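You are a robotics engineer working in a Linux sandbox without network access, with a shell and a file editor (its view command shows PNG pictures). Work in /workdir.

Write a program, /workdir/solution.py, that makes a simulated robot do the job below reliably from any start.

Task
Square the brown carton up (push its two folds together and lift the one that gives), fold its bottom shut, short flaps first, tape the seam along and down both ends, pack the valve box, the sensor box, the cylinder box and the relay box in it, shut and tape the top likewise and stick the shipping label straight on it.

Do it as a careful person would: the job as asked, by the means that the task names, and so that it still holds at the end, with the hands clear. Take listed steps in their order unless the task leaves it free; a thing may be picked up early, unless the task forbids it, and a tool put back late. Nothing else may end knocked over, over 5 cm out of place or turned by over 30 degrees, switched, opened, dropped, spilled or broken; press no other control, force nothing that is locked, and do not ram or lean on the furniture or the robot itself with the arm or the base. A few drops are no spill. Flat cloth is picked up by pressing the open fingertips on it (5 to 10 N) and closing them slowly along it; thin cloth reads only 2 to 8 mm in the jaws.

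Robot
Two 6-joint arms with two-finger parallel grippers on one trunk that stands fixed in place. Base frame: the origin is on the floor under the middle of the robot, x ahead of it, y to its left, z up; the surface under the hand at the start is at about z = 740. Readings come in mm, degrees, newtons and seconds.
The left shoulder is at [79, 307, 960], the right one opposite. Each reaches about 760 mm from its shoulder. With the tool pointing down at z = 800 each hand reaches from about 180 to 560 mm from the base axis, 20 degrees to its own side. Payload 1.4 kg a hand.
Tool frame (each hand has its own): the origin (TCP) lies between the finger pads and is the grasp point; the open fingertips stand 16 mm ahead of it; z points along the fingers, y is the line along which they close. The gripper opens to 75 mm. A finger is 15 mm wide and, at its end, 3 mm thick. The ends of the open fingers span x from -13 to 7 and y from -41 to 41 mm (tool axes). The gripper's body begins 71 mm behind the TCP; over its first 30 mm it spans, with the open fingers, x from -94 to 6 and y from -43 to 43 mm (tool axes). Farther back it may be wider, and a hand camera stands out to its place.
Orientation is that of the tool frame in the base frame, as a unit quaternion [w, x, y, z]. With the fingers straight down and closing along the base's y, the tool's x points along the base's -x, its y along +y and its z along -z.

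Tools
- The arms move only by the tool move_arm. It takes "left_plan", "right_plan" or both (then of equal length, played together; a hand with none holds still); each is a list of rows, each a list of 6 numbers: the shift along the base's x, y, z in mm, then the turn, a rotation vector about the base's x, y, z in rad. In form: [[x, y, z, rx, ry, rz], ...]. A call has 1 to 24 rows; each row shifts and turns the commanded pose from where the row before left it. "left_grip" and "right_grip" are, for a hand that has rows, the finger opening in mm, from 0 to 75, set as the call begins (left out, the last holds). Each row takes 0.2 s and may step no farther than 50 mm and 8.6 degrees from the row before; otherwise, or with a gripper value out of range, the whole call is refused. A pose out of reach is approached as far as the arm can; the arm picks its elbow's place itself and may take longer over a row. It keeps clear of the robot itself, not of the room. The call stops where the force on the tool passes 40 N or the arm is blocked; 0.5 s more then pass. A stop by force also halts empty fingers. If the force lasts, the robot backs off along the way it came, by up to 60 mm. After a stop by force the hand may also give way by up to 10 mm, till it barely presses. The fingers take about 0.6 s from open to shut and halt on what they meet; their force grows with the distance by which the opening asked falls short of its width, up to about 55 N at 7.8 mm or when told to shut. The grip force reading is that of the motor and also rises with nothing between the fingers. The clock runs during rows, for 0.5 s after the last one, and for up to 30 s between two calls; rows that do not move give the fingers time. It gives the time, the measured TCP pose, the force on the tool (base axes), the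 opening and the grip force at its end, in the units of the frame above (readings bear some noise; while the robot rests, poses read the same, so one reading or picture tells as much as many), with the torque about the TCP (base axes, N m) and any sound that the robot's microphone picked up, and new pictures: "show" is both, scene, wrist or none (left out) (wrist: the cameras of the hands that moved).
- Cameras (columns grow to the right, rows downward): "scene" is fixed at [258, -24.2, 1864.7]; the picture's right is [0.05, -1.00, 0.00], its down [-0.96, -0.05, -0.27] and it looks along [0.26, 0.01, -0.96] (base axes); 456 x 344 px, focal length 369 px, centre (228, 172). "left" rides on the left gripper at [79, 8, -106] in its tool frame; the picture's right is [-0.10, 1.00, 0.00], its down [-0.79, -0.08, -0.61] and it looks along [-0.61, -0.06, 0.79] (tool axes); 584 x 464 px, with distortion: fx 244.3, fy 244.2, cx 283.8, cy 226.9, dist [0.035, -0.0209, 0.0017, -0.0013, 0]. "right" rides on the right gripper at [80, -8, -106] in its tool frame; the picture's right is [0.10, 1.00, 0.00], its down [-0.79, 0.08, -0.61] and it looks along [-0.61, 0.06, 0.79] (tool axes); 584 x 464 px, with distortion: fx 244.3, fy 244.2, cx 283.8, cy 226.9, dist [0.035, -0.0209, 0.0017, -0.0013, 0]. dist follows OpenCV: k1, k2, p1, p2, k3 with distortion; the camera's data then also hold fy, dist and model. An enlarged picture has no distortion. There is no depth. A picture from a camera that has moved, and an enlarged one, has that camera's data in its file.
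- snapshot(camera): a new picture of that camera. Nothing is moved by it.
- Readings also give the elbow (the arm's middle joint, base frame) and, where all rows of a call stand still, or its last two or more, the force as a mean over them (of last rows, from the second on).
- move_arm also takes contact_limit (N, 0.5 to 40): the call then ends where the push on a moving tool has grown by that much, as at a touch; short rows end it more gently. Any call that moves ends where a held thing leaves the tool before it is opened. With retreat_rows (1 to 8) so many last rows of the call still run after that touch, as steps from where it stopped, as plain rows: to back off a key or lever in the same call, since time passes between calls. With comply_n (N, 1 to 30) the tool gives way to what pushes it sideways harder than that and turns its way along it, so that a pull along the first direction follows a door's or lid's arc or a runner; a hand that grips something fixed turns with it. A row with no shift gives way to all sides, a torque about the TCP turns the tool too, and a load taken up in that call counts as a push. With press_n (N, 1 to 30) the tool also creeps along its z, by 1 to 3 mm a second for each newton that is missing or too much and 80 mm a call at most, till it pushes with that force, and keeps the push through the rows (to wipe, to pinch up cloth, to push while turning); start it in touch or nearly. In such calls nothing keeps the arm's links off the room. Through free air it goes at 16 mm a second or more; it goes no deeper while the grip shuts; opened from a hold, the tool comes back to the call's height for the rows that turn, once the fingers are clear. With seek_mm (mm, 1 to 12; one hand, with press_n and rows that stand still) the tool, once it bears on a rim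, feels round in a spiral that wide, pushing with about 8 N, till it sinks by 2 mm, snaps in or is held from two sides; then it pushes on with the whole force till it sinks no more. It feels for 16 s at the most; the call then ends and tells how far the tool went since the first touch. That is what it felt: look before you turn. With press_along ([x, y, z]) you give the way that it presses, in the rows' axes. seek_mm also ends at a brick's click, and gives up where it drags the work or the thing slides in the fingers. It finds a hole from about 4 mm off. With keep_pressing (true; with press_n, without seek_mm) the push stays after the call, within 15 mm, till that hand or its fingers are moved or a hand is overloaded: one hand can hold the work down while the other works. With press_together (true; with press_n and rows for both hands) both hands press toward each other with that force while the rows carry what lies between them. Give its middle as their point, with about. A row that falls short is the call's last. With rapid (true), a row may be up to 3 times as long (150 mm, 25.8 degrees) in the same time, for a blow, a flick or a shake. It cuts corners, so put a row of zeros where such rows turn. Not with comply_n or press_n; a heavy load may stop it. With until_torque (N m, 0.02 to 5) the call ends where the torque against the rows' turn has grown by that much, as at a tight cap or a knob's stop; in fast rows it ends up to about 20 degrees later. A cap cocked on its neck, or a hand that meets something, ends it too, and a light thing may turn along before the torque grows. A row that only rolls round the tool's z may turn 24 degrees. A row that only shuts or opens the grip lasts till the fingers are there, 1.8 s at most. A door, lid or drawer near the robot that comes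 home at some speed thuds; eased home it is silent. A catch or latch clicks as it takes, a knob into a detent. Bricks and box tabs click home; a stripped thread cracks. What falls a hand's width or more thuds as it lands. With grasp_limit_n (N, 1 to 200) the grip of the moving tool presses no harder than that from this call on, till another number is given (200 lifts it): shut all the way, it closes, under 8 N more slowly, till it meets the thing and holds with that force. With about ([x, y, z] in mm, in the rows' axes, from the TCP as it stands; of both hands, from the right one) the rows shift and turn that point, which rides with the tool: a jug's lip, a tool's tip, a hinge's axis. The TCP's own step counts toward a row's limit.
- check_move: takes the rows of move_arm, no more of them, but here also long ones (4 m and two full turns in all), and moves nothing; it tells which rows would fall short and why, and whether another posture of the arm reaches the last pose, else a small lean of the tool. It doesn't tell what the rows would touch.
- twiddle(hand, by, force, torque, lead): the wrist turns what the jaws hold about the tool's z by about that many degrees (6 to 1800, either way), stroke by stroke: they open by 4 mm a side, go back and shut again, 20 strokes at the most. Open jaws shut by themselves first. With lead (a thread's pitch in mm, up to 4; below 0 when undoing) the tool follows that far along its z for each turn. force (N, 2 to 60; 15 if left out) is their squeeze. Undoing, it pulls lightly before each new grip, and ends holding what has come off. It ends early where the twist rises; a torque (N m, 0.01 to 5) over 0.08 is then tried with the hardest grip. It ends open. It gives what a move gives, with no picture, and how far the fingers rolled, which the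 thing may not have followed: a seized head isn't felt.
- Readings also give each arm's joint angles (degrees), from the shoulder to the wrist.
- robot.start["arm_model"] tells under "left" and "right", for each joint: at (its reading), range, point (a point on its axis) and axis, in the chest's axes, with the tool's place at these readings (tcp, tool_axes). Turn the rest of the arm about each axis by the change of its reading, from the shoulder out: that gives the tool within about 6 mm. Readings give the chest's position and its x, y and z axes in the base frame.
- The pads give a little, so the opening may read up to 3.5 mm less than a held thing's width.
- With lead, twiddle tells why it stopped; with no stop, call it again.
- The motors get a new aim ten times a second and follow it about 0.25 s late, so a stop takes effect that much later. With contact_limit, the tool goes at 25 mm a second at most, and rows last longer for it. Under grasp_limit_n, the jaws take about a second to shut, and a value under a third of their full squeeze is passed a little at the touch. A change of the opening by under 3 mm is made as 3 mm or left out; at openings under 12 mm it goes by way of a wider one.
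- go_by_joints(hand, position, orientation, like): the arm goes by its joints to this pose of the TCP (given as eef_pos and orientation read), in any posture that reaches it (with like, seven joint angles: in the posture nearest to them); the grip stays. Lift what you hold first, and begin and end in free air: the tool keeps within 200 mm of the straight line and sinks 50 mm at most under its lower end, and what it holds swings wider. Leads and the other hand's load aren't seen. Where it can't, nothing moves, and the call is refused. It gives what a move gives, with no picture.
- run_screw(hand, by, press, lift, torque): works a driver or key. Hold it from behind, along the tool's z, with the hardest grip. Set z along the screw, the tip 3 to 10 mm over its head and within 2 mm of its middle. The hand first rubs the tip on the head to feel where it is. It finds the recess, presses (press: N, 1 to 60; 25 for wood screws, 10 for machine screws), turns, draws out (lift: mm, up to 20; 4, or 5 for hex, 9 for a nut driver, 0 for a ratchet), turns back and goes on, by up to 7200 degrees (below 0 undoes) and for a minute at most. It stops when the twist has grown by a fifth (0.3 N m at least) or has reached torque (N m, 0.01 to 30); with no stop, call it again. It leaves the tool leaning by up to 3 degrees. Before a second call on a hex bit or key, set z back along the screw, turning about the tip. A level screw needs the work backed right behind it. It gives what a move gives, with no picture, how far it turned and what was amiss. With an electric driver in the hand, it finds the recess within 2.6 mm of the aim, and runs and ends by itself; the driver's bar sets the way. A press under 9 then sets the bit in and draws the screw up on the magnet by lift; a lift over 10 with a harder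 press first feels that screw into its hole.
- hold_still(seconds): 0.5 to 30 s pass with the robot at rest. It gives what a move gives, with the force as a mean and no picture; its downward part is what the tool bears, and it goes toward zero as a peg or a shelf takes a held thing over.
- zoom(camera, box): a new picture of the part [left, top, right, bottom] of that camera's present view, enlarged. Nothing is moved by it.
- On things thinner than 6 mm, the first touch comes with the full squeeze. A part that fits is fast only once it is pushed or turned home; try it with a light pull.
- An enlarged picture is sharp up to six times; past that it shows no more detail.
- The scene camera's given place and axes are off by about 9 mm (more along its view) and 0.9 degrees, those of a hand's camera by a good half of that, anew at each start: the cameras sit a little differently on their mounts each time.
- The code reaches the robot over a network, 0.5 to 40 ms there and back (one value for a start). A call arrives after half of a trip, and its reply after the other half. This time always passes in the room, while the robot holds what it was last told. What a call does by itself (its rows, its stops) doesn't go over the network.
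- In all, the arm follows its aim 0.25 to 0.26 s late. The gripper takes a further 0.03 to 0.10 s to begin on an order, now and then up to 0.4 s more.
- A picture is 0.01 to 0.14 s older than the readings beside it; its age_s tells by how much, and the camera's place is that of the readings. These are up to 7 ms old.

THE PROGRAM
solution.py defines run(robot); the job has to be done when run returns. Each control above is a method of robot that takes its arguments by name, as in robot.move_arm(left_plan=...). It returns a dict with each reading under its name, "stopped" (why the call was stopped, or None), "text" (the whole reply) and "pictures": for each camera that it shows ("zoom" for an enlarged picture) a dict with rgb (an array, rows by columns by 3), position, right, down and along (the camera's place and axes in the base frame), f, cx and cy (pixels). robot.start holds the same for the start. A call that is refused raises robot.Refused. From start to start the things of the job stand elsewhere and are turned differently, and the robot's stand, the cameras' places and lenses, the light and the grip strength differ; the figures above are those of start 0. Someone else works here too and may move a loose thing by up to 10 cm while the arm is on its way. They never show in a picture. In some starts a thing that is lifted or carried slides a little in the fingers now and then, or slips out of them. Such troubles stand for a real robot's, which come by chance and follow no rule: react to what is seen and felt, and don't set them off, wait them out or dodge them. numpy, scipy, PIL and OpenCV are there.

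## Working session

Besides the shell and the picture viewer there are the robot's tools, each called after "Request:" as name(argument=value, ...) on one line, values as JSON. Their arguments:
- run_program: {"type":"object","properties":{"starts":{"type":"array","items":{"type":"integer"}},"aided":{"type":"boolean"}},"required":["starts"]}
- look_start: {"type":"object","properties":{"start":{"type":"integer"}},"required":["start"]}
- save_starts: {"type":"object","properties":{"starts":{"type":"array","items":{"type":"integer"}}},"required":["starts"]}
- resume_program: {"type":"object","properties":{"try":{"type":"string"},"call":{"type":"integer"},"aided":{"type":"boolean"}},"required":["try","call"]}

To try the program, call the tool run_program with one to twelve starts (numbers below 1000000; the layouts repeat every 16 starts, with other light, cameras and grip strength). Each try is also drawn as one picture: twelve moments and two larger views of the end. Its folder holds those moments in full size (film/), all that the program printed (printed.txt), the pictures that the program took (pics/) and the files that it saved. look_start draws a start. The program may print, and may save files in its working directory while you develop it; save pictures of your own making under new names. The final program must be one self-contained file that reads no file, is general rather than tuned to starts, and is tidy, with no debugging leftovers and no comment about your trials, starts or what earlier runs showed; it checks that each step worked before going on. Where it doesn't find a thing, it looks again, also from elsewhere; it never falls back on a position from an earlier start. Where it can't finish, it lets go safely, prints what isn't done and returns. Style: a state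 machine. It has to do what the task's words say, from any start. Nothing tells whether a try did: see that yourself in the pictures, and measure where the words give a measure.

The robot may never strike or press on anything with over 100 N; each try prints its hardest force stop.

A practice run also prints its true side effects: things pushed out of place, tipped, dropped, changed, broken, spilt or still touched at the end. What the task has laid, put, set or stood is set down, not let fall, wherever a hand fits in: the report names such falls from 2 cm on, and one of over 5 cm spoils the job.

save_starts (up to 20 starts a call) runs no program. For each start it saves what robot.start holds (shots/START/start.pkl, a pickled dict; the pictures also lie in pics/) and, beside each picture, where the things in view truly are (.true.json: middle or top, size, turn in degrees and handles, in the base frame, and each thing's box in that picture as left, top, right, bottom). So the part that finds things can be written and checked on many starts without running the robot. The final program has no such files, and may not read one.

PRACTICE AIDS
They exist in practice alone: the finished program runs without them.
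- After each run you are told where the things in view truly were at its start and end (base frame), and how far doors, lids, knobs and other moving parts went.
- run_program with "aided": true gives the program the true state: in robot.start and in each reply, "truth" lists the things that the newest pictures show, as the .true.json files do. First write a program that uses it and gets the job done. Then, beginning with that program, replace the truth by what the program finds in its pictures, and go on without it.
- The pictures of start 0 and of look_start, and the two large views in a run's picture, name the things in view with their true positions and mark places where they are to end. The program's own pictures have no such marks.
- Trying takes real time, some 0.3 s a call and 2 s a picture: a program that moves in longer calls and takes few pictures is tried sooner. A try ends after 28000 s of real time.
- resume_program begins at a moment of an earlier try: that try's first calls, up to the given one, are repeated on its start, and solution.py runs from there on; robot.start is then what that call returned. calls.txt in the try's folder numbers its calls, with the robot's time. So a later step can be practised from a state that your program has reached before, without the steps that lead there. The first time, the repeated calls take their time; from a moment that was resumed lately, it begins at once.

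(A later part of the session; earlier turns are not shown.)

```bash
cd /workdir && cat src/g_job.py
```

```text
from f_eyes import *
# ---------------------------------------------------------------- the job

PARKED = {"left": frame(vec(270, 400, 975), -UP, x=vec(-0.6, 0.8, 0)), "right": frame(vec(130, -600, 975), -UP, x=-AHEAD)}
LOOKOUTS = [(hand, frame(vec(400, y, 1000), toward(-UP, AHEAD, 25), x=-AHEAD)) for hand, y in (("right", -620), ("left", 200), ("right", -220))]
LOOSE = ("carton", *BOXES)
STEPS = ["carton squared", "bottom shut", "bottom taped", "boxes packed", "top shut", "top taped", "tape gun put back", "label stuck on"]


def spots_around(x, y, yaw, xs, ys, yaws, height=0.0, per_degree=2.0):
    """Poses on a grid over the table, each led by its cost, the nearest to the one wished for first."""
    grid = sorted((np.hypot(a - x, b - y) + per_degree * abs(wrap(c - yaw, 360)), a, b, c) for a in xs for b in ys for c in yaws)
    return ((cost / 10, pose(vec(a, b, TABLE + height), rz(rad(c)))) for cost, a, b, c in grid)


def spots_near(T):
    """Poses that still count as that place, each led by its cost."""
    return [(abs(turn) / 2 + norm(shift) / 3, shifted(turned(T, rad(turn) * UP, T[:3, 3]), shift))
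            for turn in (0, 7, -7, 14, -14, 19) for shift in (ZERO, vec(-14, 10, 0), vec(-24, 16, 0))]


def first_spot(spots, good, purpose):
    """The good spot of least cost; to ease off from the room (mm) that is wished for costs as well."""
    graded = sorted(((cost + 2 * ease, T, ease) for cost, T in spots for ease in (0, 4, 8)), key=lambda spot: spot[0])
    spot = next((T for _, T, ease in graded if good(T, ease)), None)
    require(spot is not None, f"no room to {purpose}")
    return spot


class Skills:
    """What the states of the job share: getting to things, looking at them, taking them and setting them down."""

    def __init__(self, arms, world, eyes):
        self.arms, self.world, self.eyes = arms, world, eyes
        self.mover = Mover(arms, world)
        self.carton, self.gun, self.label = world.carton, world.gun, world.label
        self.taken_from, self.taken_with, self.chosen = {}, {}, None

    def go(self, goals, grip=None):
        """Takes these hands to their goals, and an idle one out of the way."""
        idle = {h: T for h, T in PARKED.items() if not self.world.held(h) and not self.arms.goal[h].force.any()}
        self.mover.travel({**idle, **goals}, grip)

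    def park(self):
        self.go({})

    def find(self, *things):
        """Looks for the things with the hands out of the way, then with the hands' cameras from elsewhere."""
        self.park()
        missing = self.eyes.look(things, everywhere=True)
        for hand, T in LOOKOUTS:
            if missing and self.mover.can(looking(hand, T), 10):
                self.go({hand: T}, {hand: 75})
                missing = self.eyes.look(missing, [hand], everywhere=True)
        require(not missing, "cannot find the " + " and the ".join(thing.name for thing in missing))

    def approach(self, build, thing, *more, held=()):
        """Brings the hands to the start of a stroke on a thing, looks at it from there and gives the stroke's ways."""
        for _ in range(3):
            stroke = build(thing, *more)
            self.chosen = self.mover.choose(stroke)
            starts = {h: way[0].pose for h, way in stroke.ways(self.chosen).items()}
            self.go(starts, {h: stroke.grip[h] for h in starts if h in stroke.grip})
            require(thing not in self.eyes.look([thing, *held], starts), f"the {thing.name} is not where it was")
            stroke = build(thing, *more)
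            ways = stroke.ways(self.chosen)
            moved = max(span(starts[h], ways[h][0].pose, 25, 12) for h in ways)
            if moved < 1 and self.mover.slack(stroke, self.chosen, self.mover.room(stroke)) > -6:
                if moved > 0.25:
                    self.arms.move(piece(ways, 0, 1))
                return ways
        raise Trouble(f"cannot get ready to {stroke.what}")

    def best_taking(self, thing, offers, need=5.0):
        """The widest spare opening with which the thing can be taken; None if it cannot."""
        return next((spare for spare in (32, 22, 14) if self.mover.can(taking(thing, offers, spare), need)), None)

    def handy(self, thing, offers):
        """Whether the thing can be taken there easily, with the jaws square to it."""
        return self.mover.can(taking(thing, offers)._replace(options=[(*offer, 0, 0) for offer in offers]), 16)

    def take(self, thing, offers):
        ways = self.approach(taking, thing, offers, self.best_taking(thing, offers) or 14)
        hand, grip = self.chosen[:2]
        self.arms.move(piece(ways, 1, 3), mm=18)
        require(-11 < self.arms.grip(hand, 0, thing.squeeze) - thing.width < 13, f"the grip missed the {thing.name}")
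        self.taken_from[thing], self.taken_with[thing] = thing.place, inv(grip)
        if not thing.borrowed:
            thing.home, thing.borrowed = thing.place, True
        self.hold(hand, thing, inv(grip))
        self.arms.move(piece(ways, 3), mm=18)
        require(-11 < self.arms.opening(hand) - thing.width < 6, f"the {thing.name} does not sit in the jaws")

    def hold(self, hand, thing, grasp):
        thing.hand, thing.grasp = hand, grasp
        self.arms.weight[hand] = (thing.weight, apply(grasp, thing.balance))

    def check_hold(self, thing):
        require(span(thing.grasp, self.taken_with[thing], 16, thing.swivel + 3) < 1, f"the {thing.name} has slid in the fingers")

    def let_go(self, thing, spare):
        hand, thing.hand = thing.hand, None
        thing.T, thing.perch = self.arms.now(hand) @ thing.grasp, 0.0
        self.arms.weight[hand] = (0.0, ZERO)
        self.arms.play({hand: [self.arms.aim(hand)] * 2}, {hand: min(self.arms.opening(hand) + spare, 75)})

    def set_down(self, thing, spots):
        hand = thing.hand
        stroke = setting_down(thing, hand, inv(thing.grasp), spots)
        spot, = self.mover.choose(stroke)
        above, down, off = stroke.ways([spot])[hand]
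        self.go({hand: above.pose})
        self.arms.move({hand: [down, Push(down.pose, -(thing.weight + 1) * UP, self.arms.weight[hand][1])]}, mm=14)
        self.let_go(thing, 20)
        thing.T = spot
        thing.borrowed = not thing.at_home
        self.arms.move({hand: off}, mm=22)

    def free_spots(self, thing, spots, zone=(), margin=18.0):
        """Those of the spots that lie on the table, clear of the other things and of the zone."""
        room = Room(self.world.blocks() + list(zone), ignore=(thing.name, "table"))
        shape = np.vstack([moved_balls(pose(lift * UP), thing.balls()) for lift in (0, 45)])
        for cost, T in spots:
            if T[0, 3] > self.world.near + 35 and T[1, 3] < self.world.left - 30 and room.gap(moved_balls(T, shape)) > margin:
                yield cost, T

    def round_trips(self, thing, offers, spots):
        """Those of the (cost, hand, grip) that can both take the thing and set it down at one of the spots."""
        return [(cost, hand, grip) for cost, hand, grip in offers if self.mover.can(taking(thing, [(0, hand, grip)], 14), -4)
                and self.mover.can(setting_down(thing, hand, grip, spots), 8)]

    def relocate(self, thing, spots, hands=tuple(SIDE)):
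        spots = list(itertools.islice(spots, 70))
        self.take(thing, self.round_trips(thing, [(cost, hand, grip) for hand in hands for cost, grip in grips(thing)], spots))
        self.set_down(thing, spots)

    def put_back(self, thing):
        place = self.taken_from[thing]
        turned_round = [(40, turned(place, rad(turn) * UP, place[:3, 3])) for turn in range(45, 360, 45)]
        self.set_down(thing, [(0, place), *self.free_spots(thing, spots_near(place) + turned_round, margin=2)])

    def back_off(self):
        """After a mishap: takes all force off the hands, lets go of what they pinch and draws them back."""
        arms = self.arms
        for hand in SIDE:
            arms.ease(hand)
        arms.play({hand: [arms.aim(hand)] for hand in SIDE})
        for hand in SIDE:
            thing, here = self.world.held(hand), arms.aim(hand)
            if thing and arms.opening(hand) < thing.width / 2:
                self.let_go(thing, 30)
                thing.dropped = True
            elif not thing and arms.pinching(hand):
                arms.grip(hand, min(arms.opening(hand) + 35, 75))
            for rise, back in ((60, 30), (30, 30), (30, 0), (0, 30)):
                T = shifted(here, rise * UP - back * here[:3, 2])
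                if here[2, 3] < 970 and ik(hand, T)[1] > 0:
                    with contextlib.suppress(Trouble):
                        arms.move({hand: T}, mm=20)
                        break

    def empty_hands(self):
        """Sets what the hands hold down where it came from."""
        for thing in filter(None, map(self.world.held, SIDE)):
            if thing is not self.label:
                self.eyes.look([thing], [thing.hand])
                self.put_back(thing)


class Job(Skills):
    """The state machine: each state is a method that does one step, checks it and returns the next state."""

    def __init__(self, arms, world, eyes):
        super().__init__(arms, world, eyes)
        self.state, self.end, self.step = self.survey, BOTTOM, None
        self.visits, self.mishaps = Counter(), Counter()
        self.done, self.packed, self.folded, self.creased = set(), [], set(), set()
        self.flat_spot = self.open_spot = self.standing_spot = self.taping_spot = self.packing_spot = None
        self.spot = None  # where the squared carton ought to stand by now

    def run(self):
        shaken = False
        while self.state:
            step = self.step = (self.state.__name__, self.end, len(self.packed))
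            self.visits[step] += 1
            try:
                if shaken:
                    self.recover()
                    shaken = False
                if self.visits[step] > 10 or self.mishaps[step] > 4:
                    break
                self.state = self.state()
            except (Trouble, self.arms.robot.Refused) as trouble:
                print(f"{step[0]}: {trouble}")
                self.mishaps[step] += 1
                shaken = True
                if self.mishaps[step] > 6:
                    break
        self.finish()

    def finish(self):
        """Leaves the hands empty and clear, and tells what is not done."""
        for tidy_up in (self.back_off, self.empty_hands, self.park) if self.state else ():
            with contextlib.suppress(Trouble, self.arms.robot.Refused):
                tidy_up()
        missing = [step for step in STEPS if step not in self.done]
        print("not done: " + ", ".join(missing) if missing else "all done")

    def recover(self):
        """Frees the hands, finds everything afresh and puts the work place in order."""
        self.back_off()
        if self.flat_spot is not None:
            self.eyes.look([self.carton], SIDE, everywhere=True)
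        self.park()
        self.empty_hands()
        self.park()
        for hand in SIDE:
            self.arms.start_afresh(hand)
        if self.flat_spot is not None:
            self.eyes.look([self.gun, *self.unpacked()], everywhere=True)
            self.find(self.carton)
        if self.spot is not None:
            self.clear_zone()
            if self.astray() * self.mishaps[self.step] > 1 and self.mover.can(carrying(self.carton, self.spot, 0), -4):
                self.carry(self.spot, 0)

    def unpacked(self):
        return [box for box in self.world.boxes if box not in self.packed]

    def astray(self):
        """How far the carton stands from its spot; up to 1 does no harm as a rule."""
        return span(self.carton.T, self.on_spot(self.spot, self.carton.quarters).T, 18, 5)

    # ---- getting ready

    def survey(self):
        self.find(self.carton, self.world.feeder, *self.world.boxes)
        require(self.eyes.find_table(), "cannot find the back of the table")
        self.find(self.gun)
        places = range(400, 500, 10), range(-270, -60, 20)
        self.standing_spot = first_spot(spots_around(430, -130, 118, *places, (106, 112, 118)), self.good_for_standing, "fold the flaps")
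        self.taping_spot = first_spot(spots_around(455, -150, 128, *places, (125, 128, 131)), self.good_for_taping, "tape the carton")
        self.packing_spot = first_spot(spots_around(440, -230, 112, *places, (104, 112, 120)), self.good_for_packing, "pack the carton")
        folds = range(330, 540, 15), range(-270, 40, 20), range(76, 125, 8)
        self.open_spot = first_spot(spots_around(450, min(self.world.left - 330, -70), 92, *folds), self.good_for_opening, "stand the carton up")
        self.flat_spot = first_spot(spots_around(*self.open_spot[:2, 3], 92, *folds), self.good_for_squaring, "square the carton")
        return self.slide

    def on_spot(self, spot, quarters):
        carton = self.carton.opened(90)
        return carton.at(carton.resting(spot[:3, 3], heading(spot[:3, 0]), quarters))

    def clear_of_fixtures(self, carton, margin):
        return Room(self.world.blocks(), ignore=("table", *LOOSE)).gap(moved_balls(carton.T, carton.balls())) > margin

    def fits(self, carton, ease):
        return carton.p[0] > self.world.near + 80 and self.clear_of_fixtures(carton, 10 - ease)

    def can_fold(self, carton, pair, need):
        carton = carton.at(carton.T)
        carton.set_flaps(SHORT, carton.upper, 94 * (pair == LONG))
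        halfway = carton.at(carton.T)
        halfway.set_flaps(["left"], carton.upper, SPRUNG[SHORT])
        turns = [(carton, SIDE)] if pair == LONG else [(carton, ["left"]), (halfway, ["right"])]
        return all(self.mover.can(folding(c, pair, hands), need, LOOSE) for c, hands in turns)

    def can_tape(self, carton, need, ignore=()):
        grasp = inv(taping_grips(self.gun)[0][2])
        strokes = taping(carton, grasp, UP_AND_OVER + OVER_THE_EDGE + DOWN_THE_END + CUT + AWAY + OFF), steadying(carton, grasp)
        return all(self.mover.can(stroke, need, ignore) for stroke in strokes)

    def good_for_taping(self, spot, ease):
        cartons = [self.on_spot(spot @ pose(R=rz(rad(turn))), quarters) for turn in (-3, 4) for quarters in (0, 2)]
        return (all(self.fits(c, ease) and self.can_tape(c, 7 - ease, LOOSE) and self.can_fold(c, LONG, 6 - ease) for c in cartons)
                and self.mover.can(creasing(self.on_spot(self.standing_spot, 2), "right", cartons[1]), 10 - ease, LOOSE)
                and self.mover.can(carrying(cartons[-1], self.standing_spot, 1), 0, LOOSE))

    def good_for_folding(self, carton, ease):
        return (self.fits(carton, ease) and self.can_fold(carton, SHORT, 8 - ease)
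                and all(self.mover.can(creasing(carton, wall), 10 - ease, LOOSE) for wall in SHORT))

    def good_for_standing(self, spot, ease):
        return self.clear_of_fixtures(self.on_spot(spot, 1.8), 18 - 2 * ease) and self.good_for_folding(self.on_spot(spot, 2), ease)

    def good_for_packing(self, spot, ease):
< truncated lines 286-381 >
...d the folds")
        return ways

    def stand(self):
        carton = self.carton
        if carton.quarters == 2:
            self.spot = self.standing_spot
            return self.fold_short_flaps
        require(carton.quarters == 1, "the carton has fallen over")
        ways = self.approach(standing, carton, self.standing_spot)
        self.arms.move(piece(ways, 1, 2), mm=16)
        require(1.5 < self.arms.grip("left", 0) < 6, "the pinch missed the flap")
        self.arms.move(piece(ways, 2, -1), mm=20, degrees=5)
        if norm(self.arms.lag("left")) > 30:
            self.arms.move({"left": ways["left"][-3:0:-1]}, mm=20, degrees=5)
            raise Trouble("the carton caught on something")
        self.arms.grip("left", 34)
        self.arms.move(piece(ways, -1), mm=18)
        carton.T = self.on_spot(self.standing_spot, 2).T
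        self.find(carton)
        return self.stand

    # ---- shutting an end

    def on_flap(self, pair, hand):
        """The angle of this hand's fingertips about its flap's hinge, and their distance from it."""
        hinge, out = hinge_of(pair, hand)
        p = apply(inv(self.carton.lid()), self.arms.tip(hand)) - hinge
        lever = np.hypot(p @ out, p[2])
        return max(deg(np.arctan2(-p @ out, p[2]) + 5 / lever), 0), lever

    def fold(self, pair, hand, final):
        """Flaps differ, the arms are soft and the carton slides, so each push starts from where they have got to."""
        arms, carton, other = self.arms, self.carton, OTHER[hand]
        arms.move(folding(carton, pair, [hand], TO_THE_FLAP[1:]).ways(self.chosen), mm=10)
        first, sag = carton.at(carton.T), {h: pose(arms.lag(h) * UP) for h in SIDE}
        out = first.lid()[:3, :3] @ hinge_of(pair, other)[1]

        def push(*step):
            arms.move({h: placed(sag[h], folding(c, pair, [hand], [step]).ways(self.chosen)[h]) for h, c in ((hand, carton), (other, first))}, mm=10)
        newtons, got = 3.5, 0
        for _ in range(20):
            aim = min(got + LEAD, final)
            push(aim, newtons * np.interp(aim, *YIELDING))
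            carton.T = shifted(first.T, max(-arms.lag(other) @ out, 0) * out)
            got, lever = self.on_flap(pair, hand)
            newtons = np.clip(newtons + 0.1 * (aim - got), 2, 14)
            slipped = lever > FLAP + 8 or max(norm(arms.lag(h)) for h in SIDE) > 40
            if got > final - 9 or slipped:
                break
        if got < final - 22 or slipped:
            arms.move({h: arms.now(h) for h in SIDE})
            arms.move({h: shifted(arms.aim(h), (carton.lid()[2, 3] + FLAP + 12 - arms.tip(h)[2]) * UP) for h in (SIDE if pair == LONG else [hand])}, mm=14)
            carton.set_flaps([carton.wall_at(pair, hand)], self.end, min(got / 2, SPRUNG[pair]))
            raise Trouble("a flap did not fold")
        push(final, min(newtons * np.interp(final, *YIELDING) + 1.5, HARDEST_FINISH[pair]))
        arms.move(folding(carton, pair, [hand], OFF_THE_FLAP).ways(self.chosen), mm=14)
        carton.set_flaps([carton.wall_at(pair, hand)], self.end, SPRUNG[pair])

    def fold_short_flaps(self):
        for hand in SIDE:
            if hand not in self.folded:
                self.approach(folding, self.carton, SHORT, [hand])
                self.fold(SHORT, hand, 112)
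                self.folded.add(hand)
        return self.crease

    def crease(self):
        """A short flap springs back too far for the long ones to pass, unless it is once pinched flat against its wall.

        The last pinch also draws the carton to where it is taped.
        """
        arms, carton = self.arms, self.carton
        wall = "right" if "left" in self.creased else "left"
        for box in self.packed:
            distance = -SIDE[wall] * min(in_the_sweep(box, wall) + 10, 32)
            if in_the_sweep(box, wall) > -3 and self.visits[self.step] < 6 and self.mover.can(nudging(carton, box, distance), -4):
                self.nudge(box, distance)
                return self.crease
        kick = pose(R=rz(rad(0 if self.packed else -5)))  # the flap kicks an empty carton round as it is let go
        goal = self.on_spot(self.taping_spot @ kick, carton.quarters) if wall == "right" else None
        way = self.approach(creasing, carton, wall, goal)["right"]
        arms.move({"right": way[1:4]}, mm=12)
        pinched = arms.grip("right", 0)
        flat = 4.5 < pinched < 12
        if flat and goal:
            self.spot, carton.T = self.taping_spot, self.on_spot(self.taping_spot, carton.quarters).T
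            arms.move({"right": way[4]}, mm=10, degrees=3)
        elif flat:
            arms.wait(2)
        arms.grip("right", 60)
        arms.move({"right": way[5:] if flat else way[2::-1]}, mm=22)
        if pinched < 4.5 and self.mishaps[self.step] % 2:
            self.folded.discard(wall)
            self.state = self.fold_short_flaps
        require(flat, f"the {wall} flap was not pinched flat")
        carton.set_flaps([wall], self.end, 94)
        self.creased.add(wall)
        return self.crease if wall == "left" else self.fold_long_flaps

    def nudge(self, box, distance):
        ways = self.approach(nudging, self.carton, box, distance)
        self.arms.move(piece(ways, 1, 4), mm=20)
        before = self.arms.tip("right")
        self.arms.move(piece(ways, 4, 7), mm=8)
        box.stowed = shifted(box.stowed, ((self.arms.tip("right") - before) @ self.carton.T[:3, 0]) * ALONG)
        self.arms.move(piece(ways, 7), mm=25)
        self.look_inside(box)

    def fold_long_flaps(self):
        self.approach(folding, self.carton, LONG, SIDE)
        self.fold(LONG, "left", 94)
        self.arms.move(folding(self.carton, LONG, SIDE, TO_THE_FLAP[:1]).ways(self.chosen), mm=20)
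        self.fold(LONG, "right", 94)
        self.find(self.carton)
        self.done.add("top shut" if self.end == TOP else "bottom shut")
        return self.fetch_gun

    # ---- taping

    def fetch_gun(self):
        gun = self.gun
        require(self.can_tape(self.carton, 0), "the carton stands badly for taping")
        offers = self.round_trips(gun, taping_grips(gun), spots_near(gun.place))
        if self.best_taking(gun, offers):
            self.take(gun, offers)
            return self.tape
        spots = spots_around(450, -560, 30, range(390, 570, 20), range(min(int(gun.p[1]), -560), -440, 20), (10, 20, 30, 40), gun.p[2] - TABLE)
        free = self.free_spots(gun, spots, self.zone(), 45)
        self.relocate(gun, (spot for spot in free if self.handy(gun.at(spot[1]), taping_grips(gun))), ["right"])
        return self.fetch_gun

    def roll(self, moments, mm=12, trim=ZERO):
        """Drives the gun through these moments; tells whether its roller got there."""
        self.arms.move({"right": placed(pose(trim), taping(self.carton, self.gun.grasp, moments).ways()["right"])}, mm=mm, degrees=4)
        return norm(self.arms.lag("right") - trim) < 28

    def steer(self, moments):
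        """Rolls along the seam, aiming off by what the soft arm falls short."""
        trim = ZERO
        for moment in moments:
            require(self.roll([moment], 10, trim), "the roller left the seam")
            trim = np.clip(0.3 * trim + 0.7 * self.arms.lag("right"), -12, 12) * (1, 1, 0)

    def hold_flaps_shut(self):
        """Gives the way by which the left hand then comes off them."""
        arms, carton = self.arms, self.carton
        above, halfway, shut = self.approach(holding_shut, carton)["left"]
        sprung = carton.flap("front", self.end) < 72
        if sprung:
            arms.move({"left": halfway}, mm=12)
        arms.move({"left": [shut] if sprung else [shut.pose, shut]}, mm=10, grip={"left": 30})
        arms.wait()
        if abs(arms.lag("left")[2]) > 15 or arms.opening("left") > 34:
            self.state = self.fold_long_flaps
            raise Trouble("the flaps do not shut")
        carton.set_flaps(LONG, self.end, 90)
        return [shut.pose, shifted(above.pose, 60 * carton.T[:3, 0])]

    def tape(self):
        arms, carton, gun = self.arms, self.carton, self.gun
        if not gun.hand:
            return self.fetch_gun
        off_the_flaps = self.hold_flaps_shut()
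        self.mover.travel({"right": taping(carton, gun.grasp, UP_AND_OVER).ways()["right"][0].pose})
        require(not self.eyes.look([carton, gun], SIDE), "lost sight of the tape gun or the carton")
        self.check_hold(gun)
        self.roll(UP_AND_OVER[:1])
        require(self.roll(UP_AND_OVER[1:], 9) and "rip" in arms.heard, "no tape came off the roll")
        self.steer(TO_THE_MIDDLE)
        carton.taped |= {self.end}
        arms.move({"left": off_the_flaps}, mm=25)
        self.mover.travel({"left": PARKED["left"]})
        self.roll(LEAN_FORWARD)
        self.eyes.look([carton, gun], ["right"])
        steady = self.approach(steadying, carton, gun.grasp)["left"]
        arms.move({"left": steady[1:]}, mm=15)
        self.steer(ON_TO_THE_END)
        self.roll(OVER_THE_EDGE, 7)
        for farther in (6, 12, 18, 24):
            if arms.lag("right")[2] < -4:  # the roller still sits on the edge
                self.roll(OVER_THE_EDGE[-1:], 7, farther * (carton.T[:3, 0] - UP / 4))
        went_down = self.roll(DOWN_THE_END, 7)
        self.roll(CUT + AWAY, 12)
        arms.move({"left": steady[1::-1]}, mm=20)
        self.mover.travel({"left": PARKED["left"]})
        self.roll(OFF, 25)
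        require(went_down, "the tape did not go down the second end")
        return self.check_tape

    def check_tape(self):
        """Tapes anew unless tape shows along the seam and down both ends; if that stays in doubt and the flaps hold, it goes on at last."""
        carton = self.carton
        if self.gun.hand:
            self.put_back(self.gun)
        self.find(carton)
        if min(carton.flap(wall, self.end) for wall in LONG) < 80:
            return self.fetch_gun
        on_seam = self.eyes.tape_on_seam()
        strokes = {hand: stroke for hand in SIDE if self.mover.can(stroke := viewing_end(carton, hand))}
        self.go({hand: stroke.ways(self.mover.choose(stroke))[hand][0].pose for hand, stroke in strokes.items()}, dict.fromkeys(SIDE, 75))
        require(not self.eyes.look([carton], strokes), "the carton is not where it was")
        if on_seam and all(map(self.eyes.tape_on_end, strokes)):
            self.done.add("top taped" if self.end == TOP else "bottom taped")
        elif self.visits[self.step] < 3:
            return self.fetch_gun
        return self.return_gun if self.end == TOP else self.turn_over

    def return_gun(self):
        self.find(self.gun)
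        if not self.gun.at_home:
            self.relocate(self.gun, spots_near(self.gun.home), ["right"])
            return self.return_gun
        self.done.add("tape gun put back")
        return self.peel_label

    # ---- packing

    def carry(self, spot, roll):
        carton = self.carton
        ways = self.approach(carrying, carton, spot, roll)
        self.arms.move(piece(ways, 1, 3), mm=12)
        apart = (self.arms.tip("left") - self.arms.tip("right")) @ carton.T[:3, 0]
        require(abs(apart - 2 * END) < 22, "the hands missed the carton's ends")
        self.arms.move(piece(ways, 3), mm=16, degrees=7.6)
        self.spot, carton.T = spot, self.on_spot(spot, carton.quarters + roll).T
        require(not self.eyes.look([carton], SIDE), "the carton did not come along")

    def turn_over(self):
        if self.carton.quarters == 0:
            self.end, self.folded, self.creased = TOP, set(), set()
            return self.pack
        self.carry(self.packing_spot if self.carton.quarters == 3 else self.standing_spot, 1)
        return self.turn_over

    def pack(self):
        box = next((box for box in self.world.boxes if box not in self.packed), None)
        if not box:
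            self.done.add("boxes packed")
            return self.fold_short_flaps
        offers = packing_grips(box)
        if not self.best_taking(box, offers):
            self.relocate(box, (spot for spot in self.box_spots(box) if self.handy(box.at(spot[1]), offers)))
            return self.pack
        self.take(box, offers)
        ways = self.approach(packing, self.carton, box, held=[box])
        self.check_hold(box)
        self.arms.move(piece(ways, 1, 3), mm=22)
        self.arms.move(piece(ways, 3, -3), mm=10)
        require(abs(self.arms.lag("right")[2]) < 14, f"the {box.name} does not go down")
        self.let_go(box, 10)
        box.T, box.stowed = None, inv(self.carton.lid()) @ pose(box.p, rz(box.yaw))
        box.stowed[2, 3] = BERTHS[box.name].floor + box.height
        self.packed.append(box)
        self.arms.move(piece(ways, -3), mm=22)
        if not self.look_inside(box) and not self.eyes.look([box], everywhere=True) and norm(box.p - self.carton.p) > 110:
            self.packed.remove(box)
        else:
            box.T = None
        return self.pack

    def look_inside(self, box):
        """Sees where a packed box lies, with the right hand over it; tells whether it shows."""
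        self.arms.grip("right", 75)
        require(not self.eyes.look([self.carton], ["right"]), "the carton is not where it was")
        return self.eyes.find_packed(box)

    # ---- labelling

    def peel_label(self):
        label, feeder = self.label, self.world.feeder
        if label.hand:
            return self.stick_label
        ways = self.approach(peeling, feeder, self.carton)
        self.arms.move(piece(ways, 1, 2), mm=10)
        self.arms.grip("left", 0)
        tool = self.arms.now("left")
        droop = rad(self.chosen[0] + 8) * cross(UP, level(tool[:3, 2]))
        label.T, feeder.loaded = turned(feeder.T @ feeder.offered(), droop, self.arms.tip("left")), False
        self.hold("left", label, inv(tool) @ label.T)
        self.arms.move(piece(ways, 2, 4), mm=8)
        return self.stick_label

    def stick_label(self):
        label, arms = self.label, self.arms
        if self.eyes.look([label]):
            self.let_go(label, 30)
            label.T, self.world.feeder.loaded, self.state = None, True, self.peel_label
            raise Trouble("the label did not come along")
        ways = self.approach(labelling, self.carton, label, held=[label])
        arms.move(piece(ways, 1, 5), mm=10)
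        self.let_go(label, 12)
        label.T, self.state = self.carton.lid() @ LABEL_PLACE, self.check_label
        arms.move(piece(ways, 5), mm=10)
        self.park()
        arms.move({"right": dabbing(self.carton, self.chosen)}, mm=16)
        return self.check_label

    def check_label(self):
        self.find(self.carton)
        require(not self.eyes.look([self.label]), "the label is not on the carton")
        require(abs(wrap(self.label.yaw - self.carton.yaw, np.pi)) < rad(8), "the label is askew")
        self.done.add("label stuck on")
        return None


def run(robot):
    arms, world = Arms(robot), World()
    Job(arms, world, Eyes(robot, arms, world)).run()
```

```bash
cd /workdir && sed -n 284,384p src/g_job.py
```

```text
    def good_for_packing(self, spot, ease):
        return (self.good_for_folding(self.on_spot(spot, 0), ease)
                and self.mover.can(carrying(self.on_spot(self.standing_spot, 3), spot, 1), 10 - ease, LOOSE))

    def flat_at(self, fold):
        return self.carton.at(fold @ inv(self.carton.fold()) @ self.carton.T)

    def lies_on_table(self, carton):
        return min(apply(carton.T, vec(s, 0, 0))[0] for s in (-200, 200)) > self.world.near + 25

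    def good_for_opening(self, fold, ease):
        flat = self.flat_at(fold)
        stroke, square = squaring(flat, fold), flat.opened(90)
        return (self.lies_on_table(flat) and all(self.clear_of_fixtures(flat.opened(degrees), 4 - ease) for degrees in (100, OVERBENT))
                and all(self.clear_of_fixtures(square.at(T), 16 - 2 * ease) for T in square.flight(self.standing_spot))
                and self.mover.can(stroke._replace(make=lambda *option: piece(stroke.make(*option), AT_GOAL)), 10 - ease, LOOSE)
                and self.mover.can(standing(square, self.standing_spot), 2, LOOSE))

    def good_for_squaring(self, fold, ease):
        flat = self.flat_at(fold)
        on_the_way = [self.carton.at(blend(self.carton.T, flat.T, t)) for t in (0.35, 0.7, 1)]
        return (self.lies_on_table(flat) and all(self.clear_of_fixtures(c, -4 - ease) for c in on_the_way)
                and self.mover.can(squaring(flat, self.open_spot), 10 - ease, LOOSE))

    def zone(self):
        """The blocks over the table that the carton and the hands beside it still need."""
        blocks = [("work", spot @ pose(vec(30, 15, 0)), vec(170, 110, 100)) for spot in (self.standing_spot, self.taping_spot, self.packing_spot)]
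        if "carton squared" not in self.done:
            blocks += self.mover.low_parts(squaring(self.flat_at(self.flat_spot), self.open_spot), LOOSE)
            folds = [blend(self.carton.fold(), self.flat_spot, t) for t in (0.3, 0.65, 1)] + [self.open_spot]
            blocks += [block for fold in folds for block in self.flat_at(fold).blocks()] + self.flat_at(self.open_spot).opened(OVERBENT + 10).blocks()
        return blocks

    def box_spots(self, box, zone=()):
        """Free spots for a box, the roomy ones first."""
        for margin in (18, 8):
            spots = spots_around(370, 20, 0, range(250, 680, 22), range(-100, 340, 22), range(0, 360, 30), box.half[2], 0)
            yield from self.free_spots(box, spots, zone, margin)

    def clear_zone(self):
        """Moves the boxes that lie in the way or on another thing."""
        zone = self.zone()
        for _ in BOXES:
            in_the_way = [box for box in self.unpacked() if Room(zone).gap(moved_balls(box.T, box.balls())) < 3]
            in_the_way = [box for box in self.unpacked() if box.perch] or sorted(in_the_way, key=lambda box: -box.half[0])
            if in_the_way:
                box = in_the_way[sum(self.mishaps.values()) % len(in_the_way)]
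                self.relocate(box, self.box_spots(box, zone))

    def slide(self):
        """Gets the flat carton to where both hands reach its folds; the longer that takes, the less exact it need be."""
        near = span(self.carton.fold(), self.flat_spot, 25, 7) < self.visits[self.step]
        if near and self.lies_on_table(self.carton) and self.mover.can(squaring(self.carton, self.open_spot), ignore=LOOSE):
            self.flat_spot = self.carton.fold()
            self.clear_zone()
            return self.square
        self.clear_zone()
        goal = self.flat_at(self.flat_spot).T
        self.arms.move(piece(self.approach(sliding, self.carton, goal), 1), mm=14, degrees=3)
        self.carton.T = goal
        self.find(self.carton)
        return self.slide

    # ---- squaring up

    def square(self):
        arms, carton = self.arms, self.carton
        if carton.squareness > max(86 - self.visits[self.step], 79):
            self.done.add("carton squared")
            return self.stand
        if carton.squareness < 4 and not self.mover.can(squaring(carton, self.open_spot), -4):
            return self.slide
        ways = self.feel_for_folds(self.approach(squaring, carton, self.open_spot))
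        carton.pushed = True
        arms.move(piece(ways, 2, AT_GOAL), mm=10, degrees=4)
        if norm(arms.tip("left") - arms.tip("right")) > 330:
            arms.move({h: way[2::-1] for h, way in ways.items()}, mm=15)
            raise Trouble("the carton did not give")
        carton.become(self.flat_at(self.open_spot).opened(90))
        arms.move(piece(ways, AT_GOAL, LETTING_BACK), mm=14, degrees=5)
        arms.wait(14.5)  # the folds set slowly
        arms.move(piece(ways, LETTING_BACK), mm=14, degrees=5)
        self.find(carton)
        return self.square

    def feel_for_folds(self, ways):
        """Sets both hands on the table and pushes the carton against the left one; gives the ways, set right by what was felt."""
        arms, along = self.arms, self.carton.T[:3, 0]
        flat = self.carton.squareness < 4
        down = {"left": ways["left"][1], "right": placed(pose(-4 * flat * UP), ways["right"])[1]}
        arms.move({h: [goal, goal._replace(force=-4 * UP * (flat or h == "left"))] for h, goal in down.items()}, mm=10)
        shift = {"left": BESIDE * along - arms.lag("left")}
        shift["right"] = (shift["left"] @ along) * along + flat * (2 - arms.lag("right")[2]) * UP
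        ways = {h: placed(pose(shift[h]), way[:AT_GOAL]) + placed(pose(shift[h] * UP), way[AT_GOAL:]) for h, way in ways.items()}
        arms.move({"right": placed(pose(-BESIDE * along), ways["right"])[1]})
        arms.move(piece(ways, 2, 3), mm=7)
        require(not flat or 360 < (arms.tip("left") - arms.tip("right")) @ along < 398, "the fingers missed the folds")
        return ways

    def stand(self):
```

```bash
cd /workdir && cat src/d_room.py
```

```text
from c_things import *
# ---------------------------------------------------------------- keeping clear of things

# The hand as balls (x, y, z, radius) in the tool frame.
FINGER = np.array([[2, 1, 12, 4], [-7, 1, 12, 4], [0, 1, -5, 6], [-20, 1, -5, 6], [-3, 4, -26, 9], [-38, 4, -28, 9]]
                  + [[x, 7, -56, 14] for x in (-8, -45, -80)], float)
PALM = np.array([[x, y, -80, 15] for x in (-8, -44, -80) for y in (-29, 29)]
                + [[-44, 0, -105, 30], [-44, 0, -135, 30], [-44, 0, -166, 33],
                   [12, 0, -124, 8], [32, 0, -124, 8], [54, 0, -124, 8], [86, 0, -121, 19]], float)
FOREARM = np.array([[245, 0, 60, 42], [195, 0, 60, 42], [145, 0, 60, 38], [95, 0, 60, 42]]
                   + [[x, y, z, 48] for x, z in ((40, 45), (0, 0)) for y in (-18, 18)], float)
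SHOULDER = np.array([[0, 0, 10, 75], [0, 0, -45, 70]], float)
SWEEP = vec(450, 450, 400, 250, 180, 120)  # mm that the hand moves per rad of each joint


def arm_balls(hand, q, opening):
    """The arm as balls; those of the fingers come first."""
    elbow, wrist, knuckle, T = chain(hand, q)
    finger = FINGER + vec(0, opening / 2, 0, 0)
    balls = np.vstack([finger, finger * vec(1, -1, 1, 1), PALM])
    balls[:, :3] = apply(T, balls[:, :3])
    forearm = pose(elbow, rz(-SIDE[hand] * q[0]) @ ry(q[1] + q[2] - np.pi / 2))
    motor = knuckle + 68 * cross(knuckle - wrist, forearm[:3, 1]) / WRIST
    upper_arm = [[*(elbow + t * (BASE[hand] - elbow)), 40] for t in (0.3, 0.6, 0.9)]
    return np.vstack([balls, [*motor, 38], moved_balls(forearm, FOREARM), upper_arm])


def moved_balls(T, balls):
    return np.column_stack([apply(T, balls[:, :3]), balls[:, 3]])


def ball_gap(a, b):
    return (norm(a[:, None, :3] - b[None, :, :3], axis=2) - a[:, None, 3] - b[None, :, 3]).min()


def shoulder_gap(hand, balls):
    """How far these balls of an arm stay from the other arm's shoulder."""
    return ball_gap(balls, moved_balls(pose(BASE[OTHER[hand]]), SHOULDER))


def block_gaps(poses, halves, balls):
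    """The distance of each ball (columns) from each block (rows)."""
    d = np.abs((balls[None, :, :3] - poses[:, None, :3, 3]) @ poses[:, :3, :3]) - halves[:, None]
    return norm(np.maximum(d, 0), axis=2) + np.minimum(d.max(2), 0) - balls[:, 3]


class Room:
    """Blocks (name, pose, half sizes) to keep clear of; the fingers may touch those named in touch."""

    def __init__(self, blocks, touch=(), ignore=()):
        self.names, poses, halves = zip(*(b for b in blocks if not b[0].startswith(ignore)))
        self.poses, self.halves = np.array(poses), np.array(halves)
        self.touched = [k for k, name in enumerate(self.names) if name.startswith(touch)]

    def gaps(self, balls):
        gaps = block_gaps(self.poses, self.halves, balls)
        gaps[self.touched, :2 * len(FINGER)] = np.inf
        return gaps.min(1)

    def gap(self, balls):
        return self.gaps(balls).min()


class Stroke(NamedTuple):
    """Something for the hands to do: make turns any of the (cost, ...) options into their ways in the work frame.

    load is what the hand carries, as balls in the tool frame; rest holds the balls of the other arm if that is at work too;
    blocks are those to keep clear of besides the world's.
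    """
    what: str
    frame: np.ndarray
    options: list
    make: Callable
    grip: dict
    touch: tuple = ()
    ignore: tuple = ()
    load: np.ndarray = np.zeros((0, 4))
    rest: tuple = ()
    blocks: tuple = ()

    def ways(self, option=()):
        return {hand: placed(self.frame, way) for hand, way in self.make(*option).items()}

    def balls(self, hand, q):
        balls = arm_balls(hand, q, self.grip.get(hand, 45))
        return np.vstack([balls, moved_balls(fk(hand, q), self.load)]) if len(self.load) else balls

    def swept(self, option=()):
        return np.vstack([self.balls(hand, ik(hand, goal.pose)[0]) for hand, way in self.ways(option).items() for goal in way])


class Mover:
    """Chooses and drives paths that are in reach and clear of the room and of the other arm."""

    def __init__(self, arms, world):
        self.arms, self.world = arms, world
        self.shapes = {thing.name: thing.balls() for thing in world.things}
        self.dice = np.random.default_rng(0)

    def balls(self, hand, q=None, opening=None):
        q = self.arms.q(hand) if q is None else q
        balls = arm_balls(hand, q, self.arms.opening(hand) if opening is None else opening)
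        load = self.world.held(hand)
        return np.vstack([balls, moved_balls(fk(hand, q) @ load.grasp, self.shapes[load.name])]) if load else balls

    def room(self, stroke, ignore=()):
        return Room([*self.world.blocks(), *stroke.blocks], stroke.touch, stroke.ignore + ignore)

    def slack(self, stroke, option, room, enough=-np.inf):
        """The least room (mm) for the arms in a stroke; a degree short of a joint's limit counts as 2 mm."""
        ways = stroke.ways(option)
        least, joints = np.inf, {h: [] for h in ways}
        for hand, way in ways.items():
            for goal in way:
                q, margin = ik(hand, goal.pose)
                joints[hand].append(q)
                least = min(least, 2 * deg(margin) - (30 if margin < 0 else 0))
                if least < enough:
                    return least
        for k in range(max(map(len, ways.values()))):
            both = [stroke.balls(h, qs[min(k, len(qs) - 1)]) for h, qs in joints.items()]
            least = min(least, *map(room.gap, both), *map(shoulder_gap, ways, both))
            if len(both) + len(stroke.rest) == 2:
                least = min(least, ball_gap(*both, *stroke.rest) - 10)
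            if least < enough:
                break
        return least

    def best(self, stroke, need=0.0, plenty=20.0, ignore=()):
        """The stroke's option that leaves the most room less its cost; None if none leaves enough."""
        room = self.room(stroke, ignore)
        top, chosen = -np.inf, None
        for cost, *option in sorted(stroke.options, key=lambda o: o[0]):
            if plenty - cost <= top:
                break
            slack = self.slack(stroke, option, room, max(top + cost, need))
            if slack >= need and min(slack, plenty) - cost > top:
                top, chosen = min(slack, plenty) - cost, option
        return chosen

    def can(self, stroke, need=5.0, ignore=()):
        return self.best(stroke, need, need, ignore=ignore) is not None

    def choose(self, stroke):
        for need in (5, -4):
            if (chosen := self.best(stroke, need)) is not None:
                return chosen
        raise Trouble(f"no clear way to {stroke.what}")

    def low_parts(self, stroke, ignore):
        """Blocks round those parts of the arms that come near the table in a stroke."""
        balls = stroke.swept(self.best(stroke, -np.inf, ignore=ignore))
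        return [("arm", pose(ball[:3]), np.full(3, ball[3] + 8)) for ball in balls if ball[2] - ball[3] < TABLE + 50]

    def route(self, goals, room, openings, margin):
        """Joint waypoints (hands by joints) that take these hands to their goals together with that much room, or None."""
        hands = list(goals)
        rest = [self.balls(h) for h in SIDE if h not in goals]
        first = np.array([ik(h, self.arms.aim(h))[0] for h in hands])
        last = np.array([ik(h, goals[h])[0] for h in hands])

        def room_at(qs):
            both = [self.balls(h, q, openings.get(h)) for h, q in zip(hands, qs)]
            apart = min(ball_gap(*both, *rest) - 10, *map(shoulder_gap, hands, both))
            over_table = [(balls[0, 0] - self.world.near) / 3 if self.world.held(h) else np.inf for h, balls in zip(hands, both)]
            return np.column_stack([[[*room.gaps(balls), apart] for balls in both], over_table]), np.array([balls[0, :3] for balls in both])

        ends = [room_at(first), room_at(last)]

        def clear(a, b):
            for t in self.dice.permutation(fractions(np.abs((b - a) * SWEEP).sum(1).max() / margin + 1)):
                gaps, tips = room_at(a + t * (b - a))
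                wanted = margin
                for end_gaps, end_tips in ends:
                    wanted = np.minimum(wanted, np.minimum(end_gaps - 3, 0.7 * end_gaps) + 0.15 * norm(tips - end_tips, axis=1, keepdims=True))
                if (gaps < wanted).any():
                    return False
            return True

        def near(qs, spread):
            found = []
            for hand, q in zip(hands, qs):
                T = fk(hand, q)
                shift = self.dice.normal(0, spread / 2, 3) + self.dice.uniform(0, spread) * UP - self.dice.uniform(0, spread) * T[:3, 2]
                found.append(ik(hand, shifted(T, shift))[0] + self.dice.normal(0, spread / 500, 6) * vec(0, 0, 0, 1, 1, 1))
            return np.clip(found, Q_LOW + vec(0.1, 0.1, 0.5, 0.1, 0.15, 0.1), Q_HIGH - 0.15)

        if clear(first, last):
            return [first, last]
        for spread in (50, 100, 160, 240, 320)[:5 if rest else 2]:
            ways = [[first, near(first + t * (last - first), spread), last] for t in self.dice.uniform(0, 1, 25)]
            ways += [[first, near(first, spread), near(last, spread), last] for _ in range(45 if rest else 10)]
            for way in sorted(ways, key=lambda w: norm(np.diff(w, axis=0) * SWEEP, axis=2).sum()):
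                if all(clear(a, b) for a, b in zip(way, way[1:])):
                    return way
        return None

    def travel(self, goals, grip=None):
        """Takes the hands through free air to their goals, together if that is clear, else in turn; jaws shut first and open last."""
        grip = grip or {}
        goals = {h: T for h, T in goals.items() if h in grip or span(T, self.arms.aim(h), 1, 1) > 1}
        require(all(ik(h, T)[1] > -0.02 for h, T in goals.items()), "a hand's goal is out of reach")
        room = Room(self.world.blocks())
        wider = {h: opening for h, opening in grip.items() if opening > self.arms.opening(h) + 3}
        narrower = {h: opening for h, opening in grip.items() if h not in wider}
        while goals:
            in_turn = sorted(goals, key=lambda h: -ball_gap(self.balls(h, ik(h, goals[h])[0]), self.balls(OTHER[h])))
            for margin, hands in itertools.product((25, 16, 12, 9), dict.fromkeys([tuple(goals), *((h,) for h in in_turn)])):
                way = self.route({h: goals[h] for h in hands}, room, narrower, margin)
                if way is not None:
                    break
            require(way is not None, "no clear route for the arm")
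            self.drive(hands, way, {h: narrower[h] for h in hands if h in narrower})
            goals = {h: T for h, T in goals.items() if h not in hands}
        if wider:
            self.arms.play({h: [self.arms.aim(h)] for h in wider}, wider)

    def drive(self, hands, way, grip):
        loaded = any(map(self.world.held, hands))
        pace = (40, 7.5) if loaded else (60, 15)
        paths = {h: [] for h in hands}
        for a, b in zip(way, way[1:]):
            marks = [[fk(h, q) for h, q in zip(hands, a + t * (b - a))] for t in np.linspace(0, 1, 5)]
            steps = sum(max(span(A, B, *pace) for A, B in zip(u, v)) for u, v in zip(marks, marks[1:]))
            for t in fractions(steps + 0.7):
                for h, q in zip(hands, a + (t - 0.1 * np.sin(2 * np.pi * t)) * (b - a)):
                    paths[h].append(fk(h, q))
        self.arms.play(paths, grip, rapid=not loaded)
```

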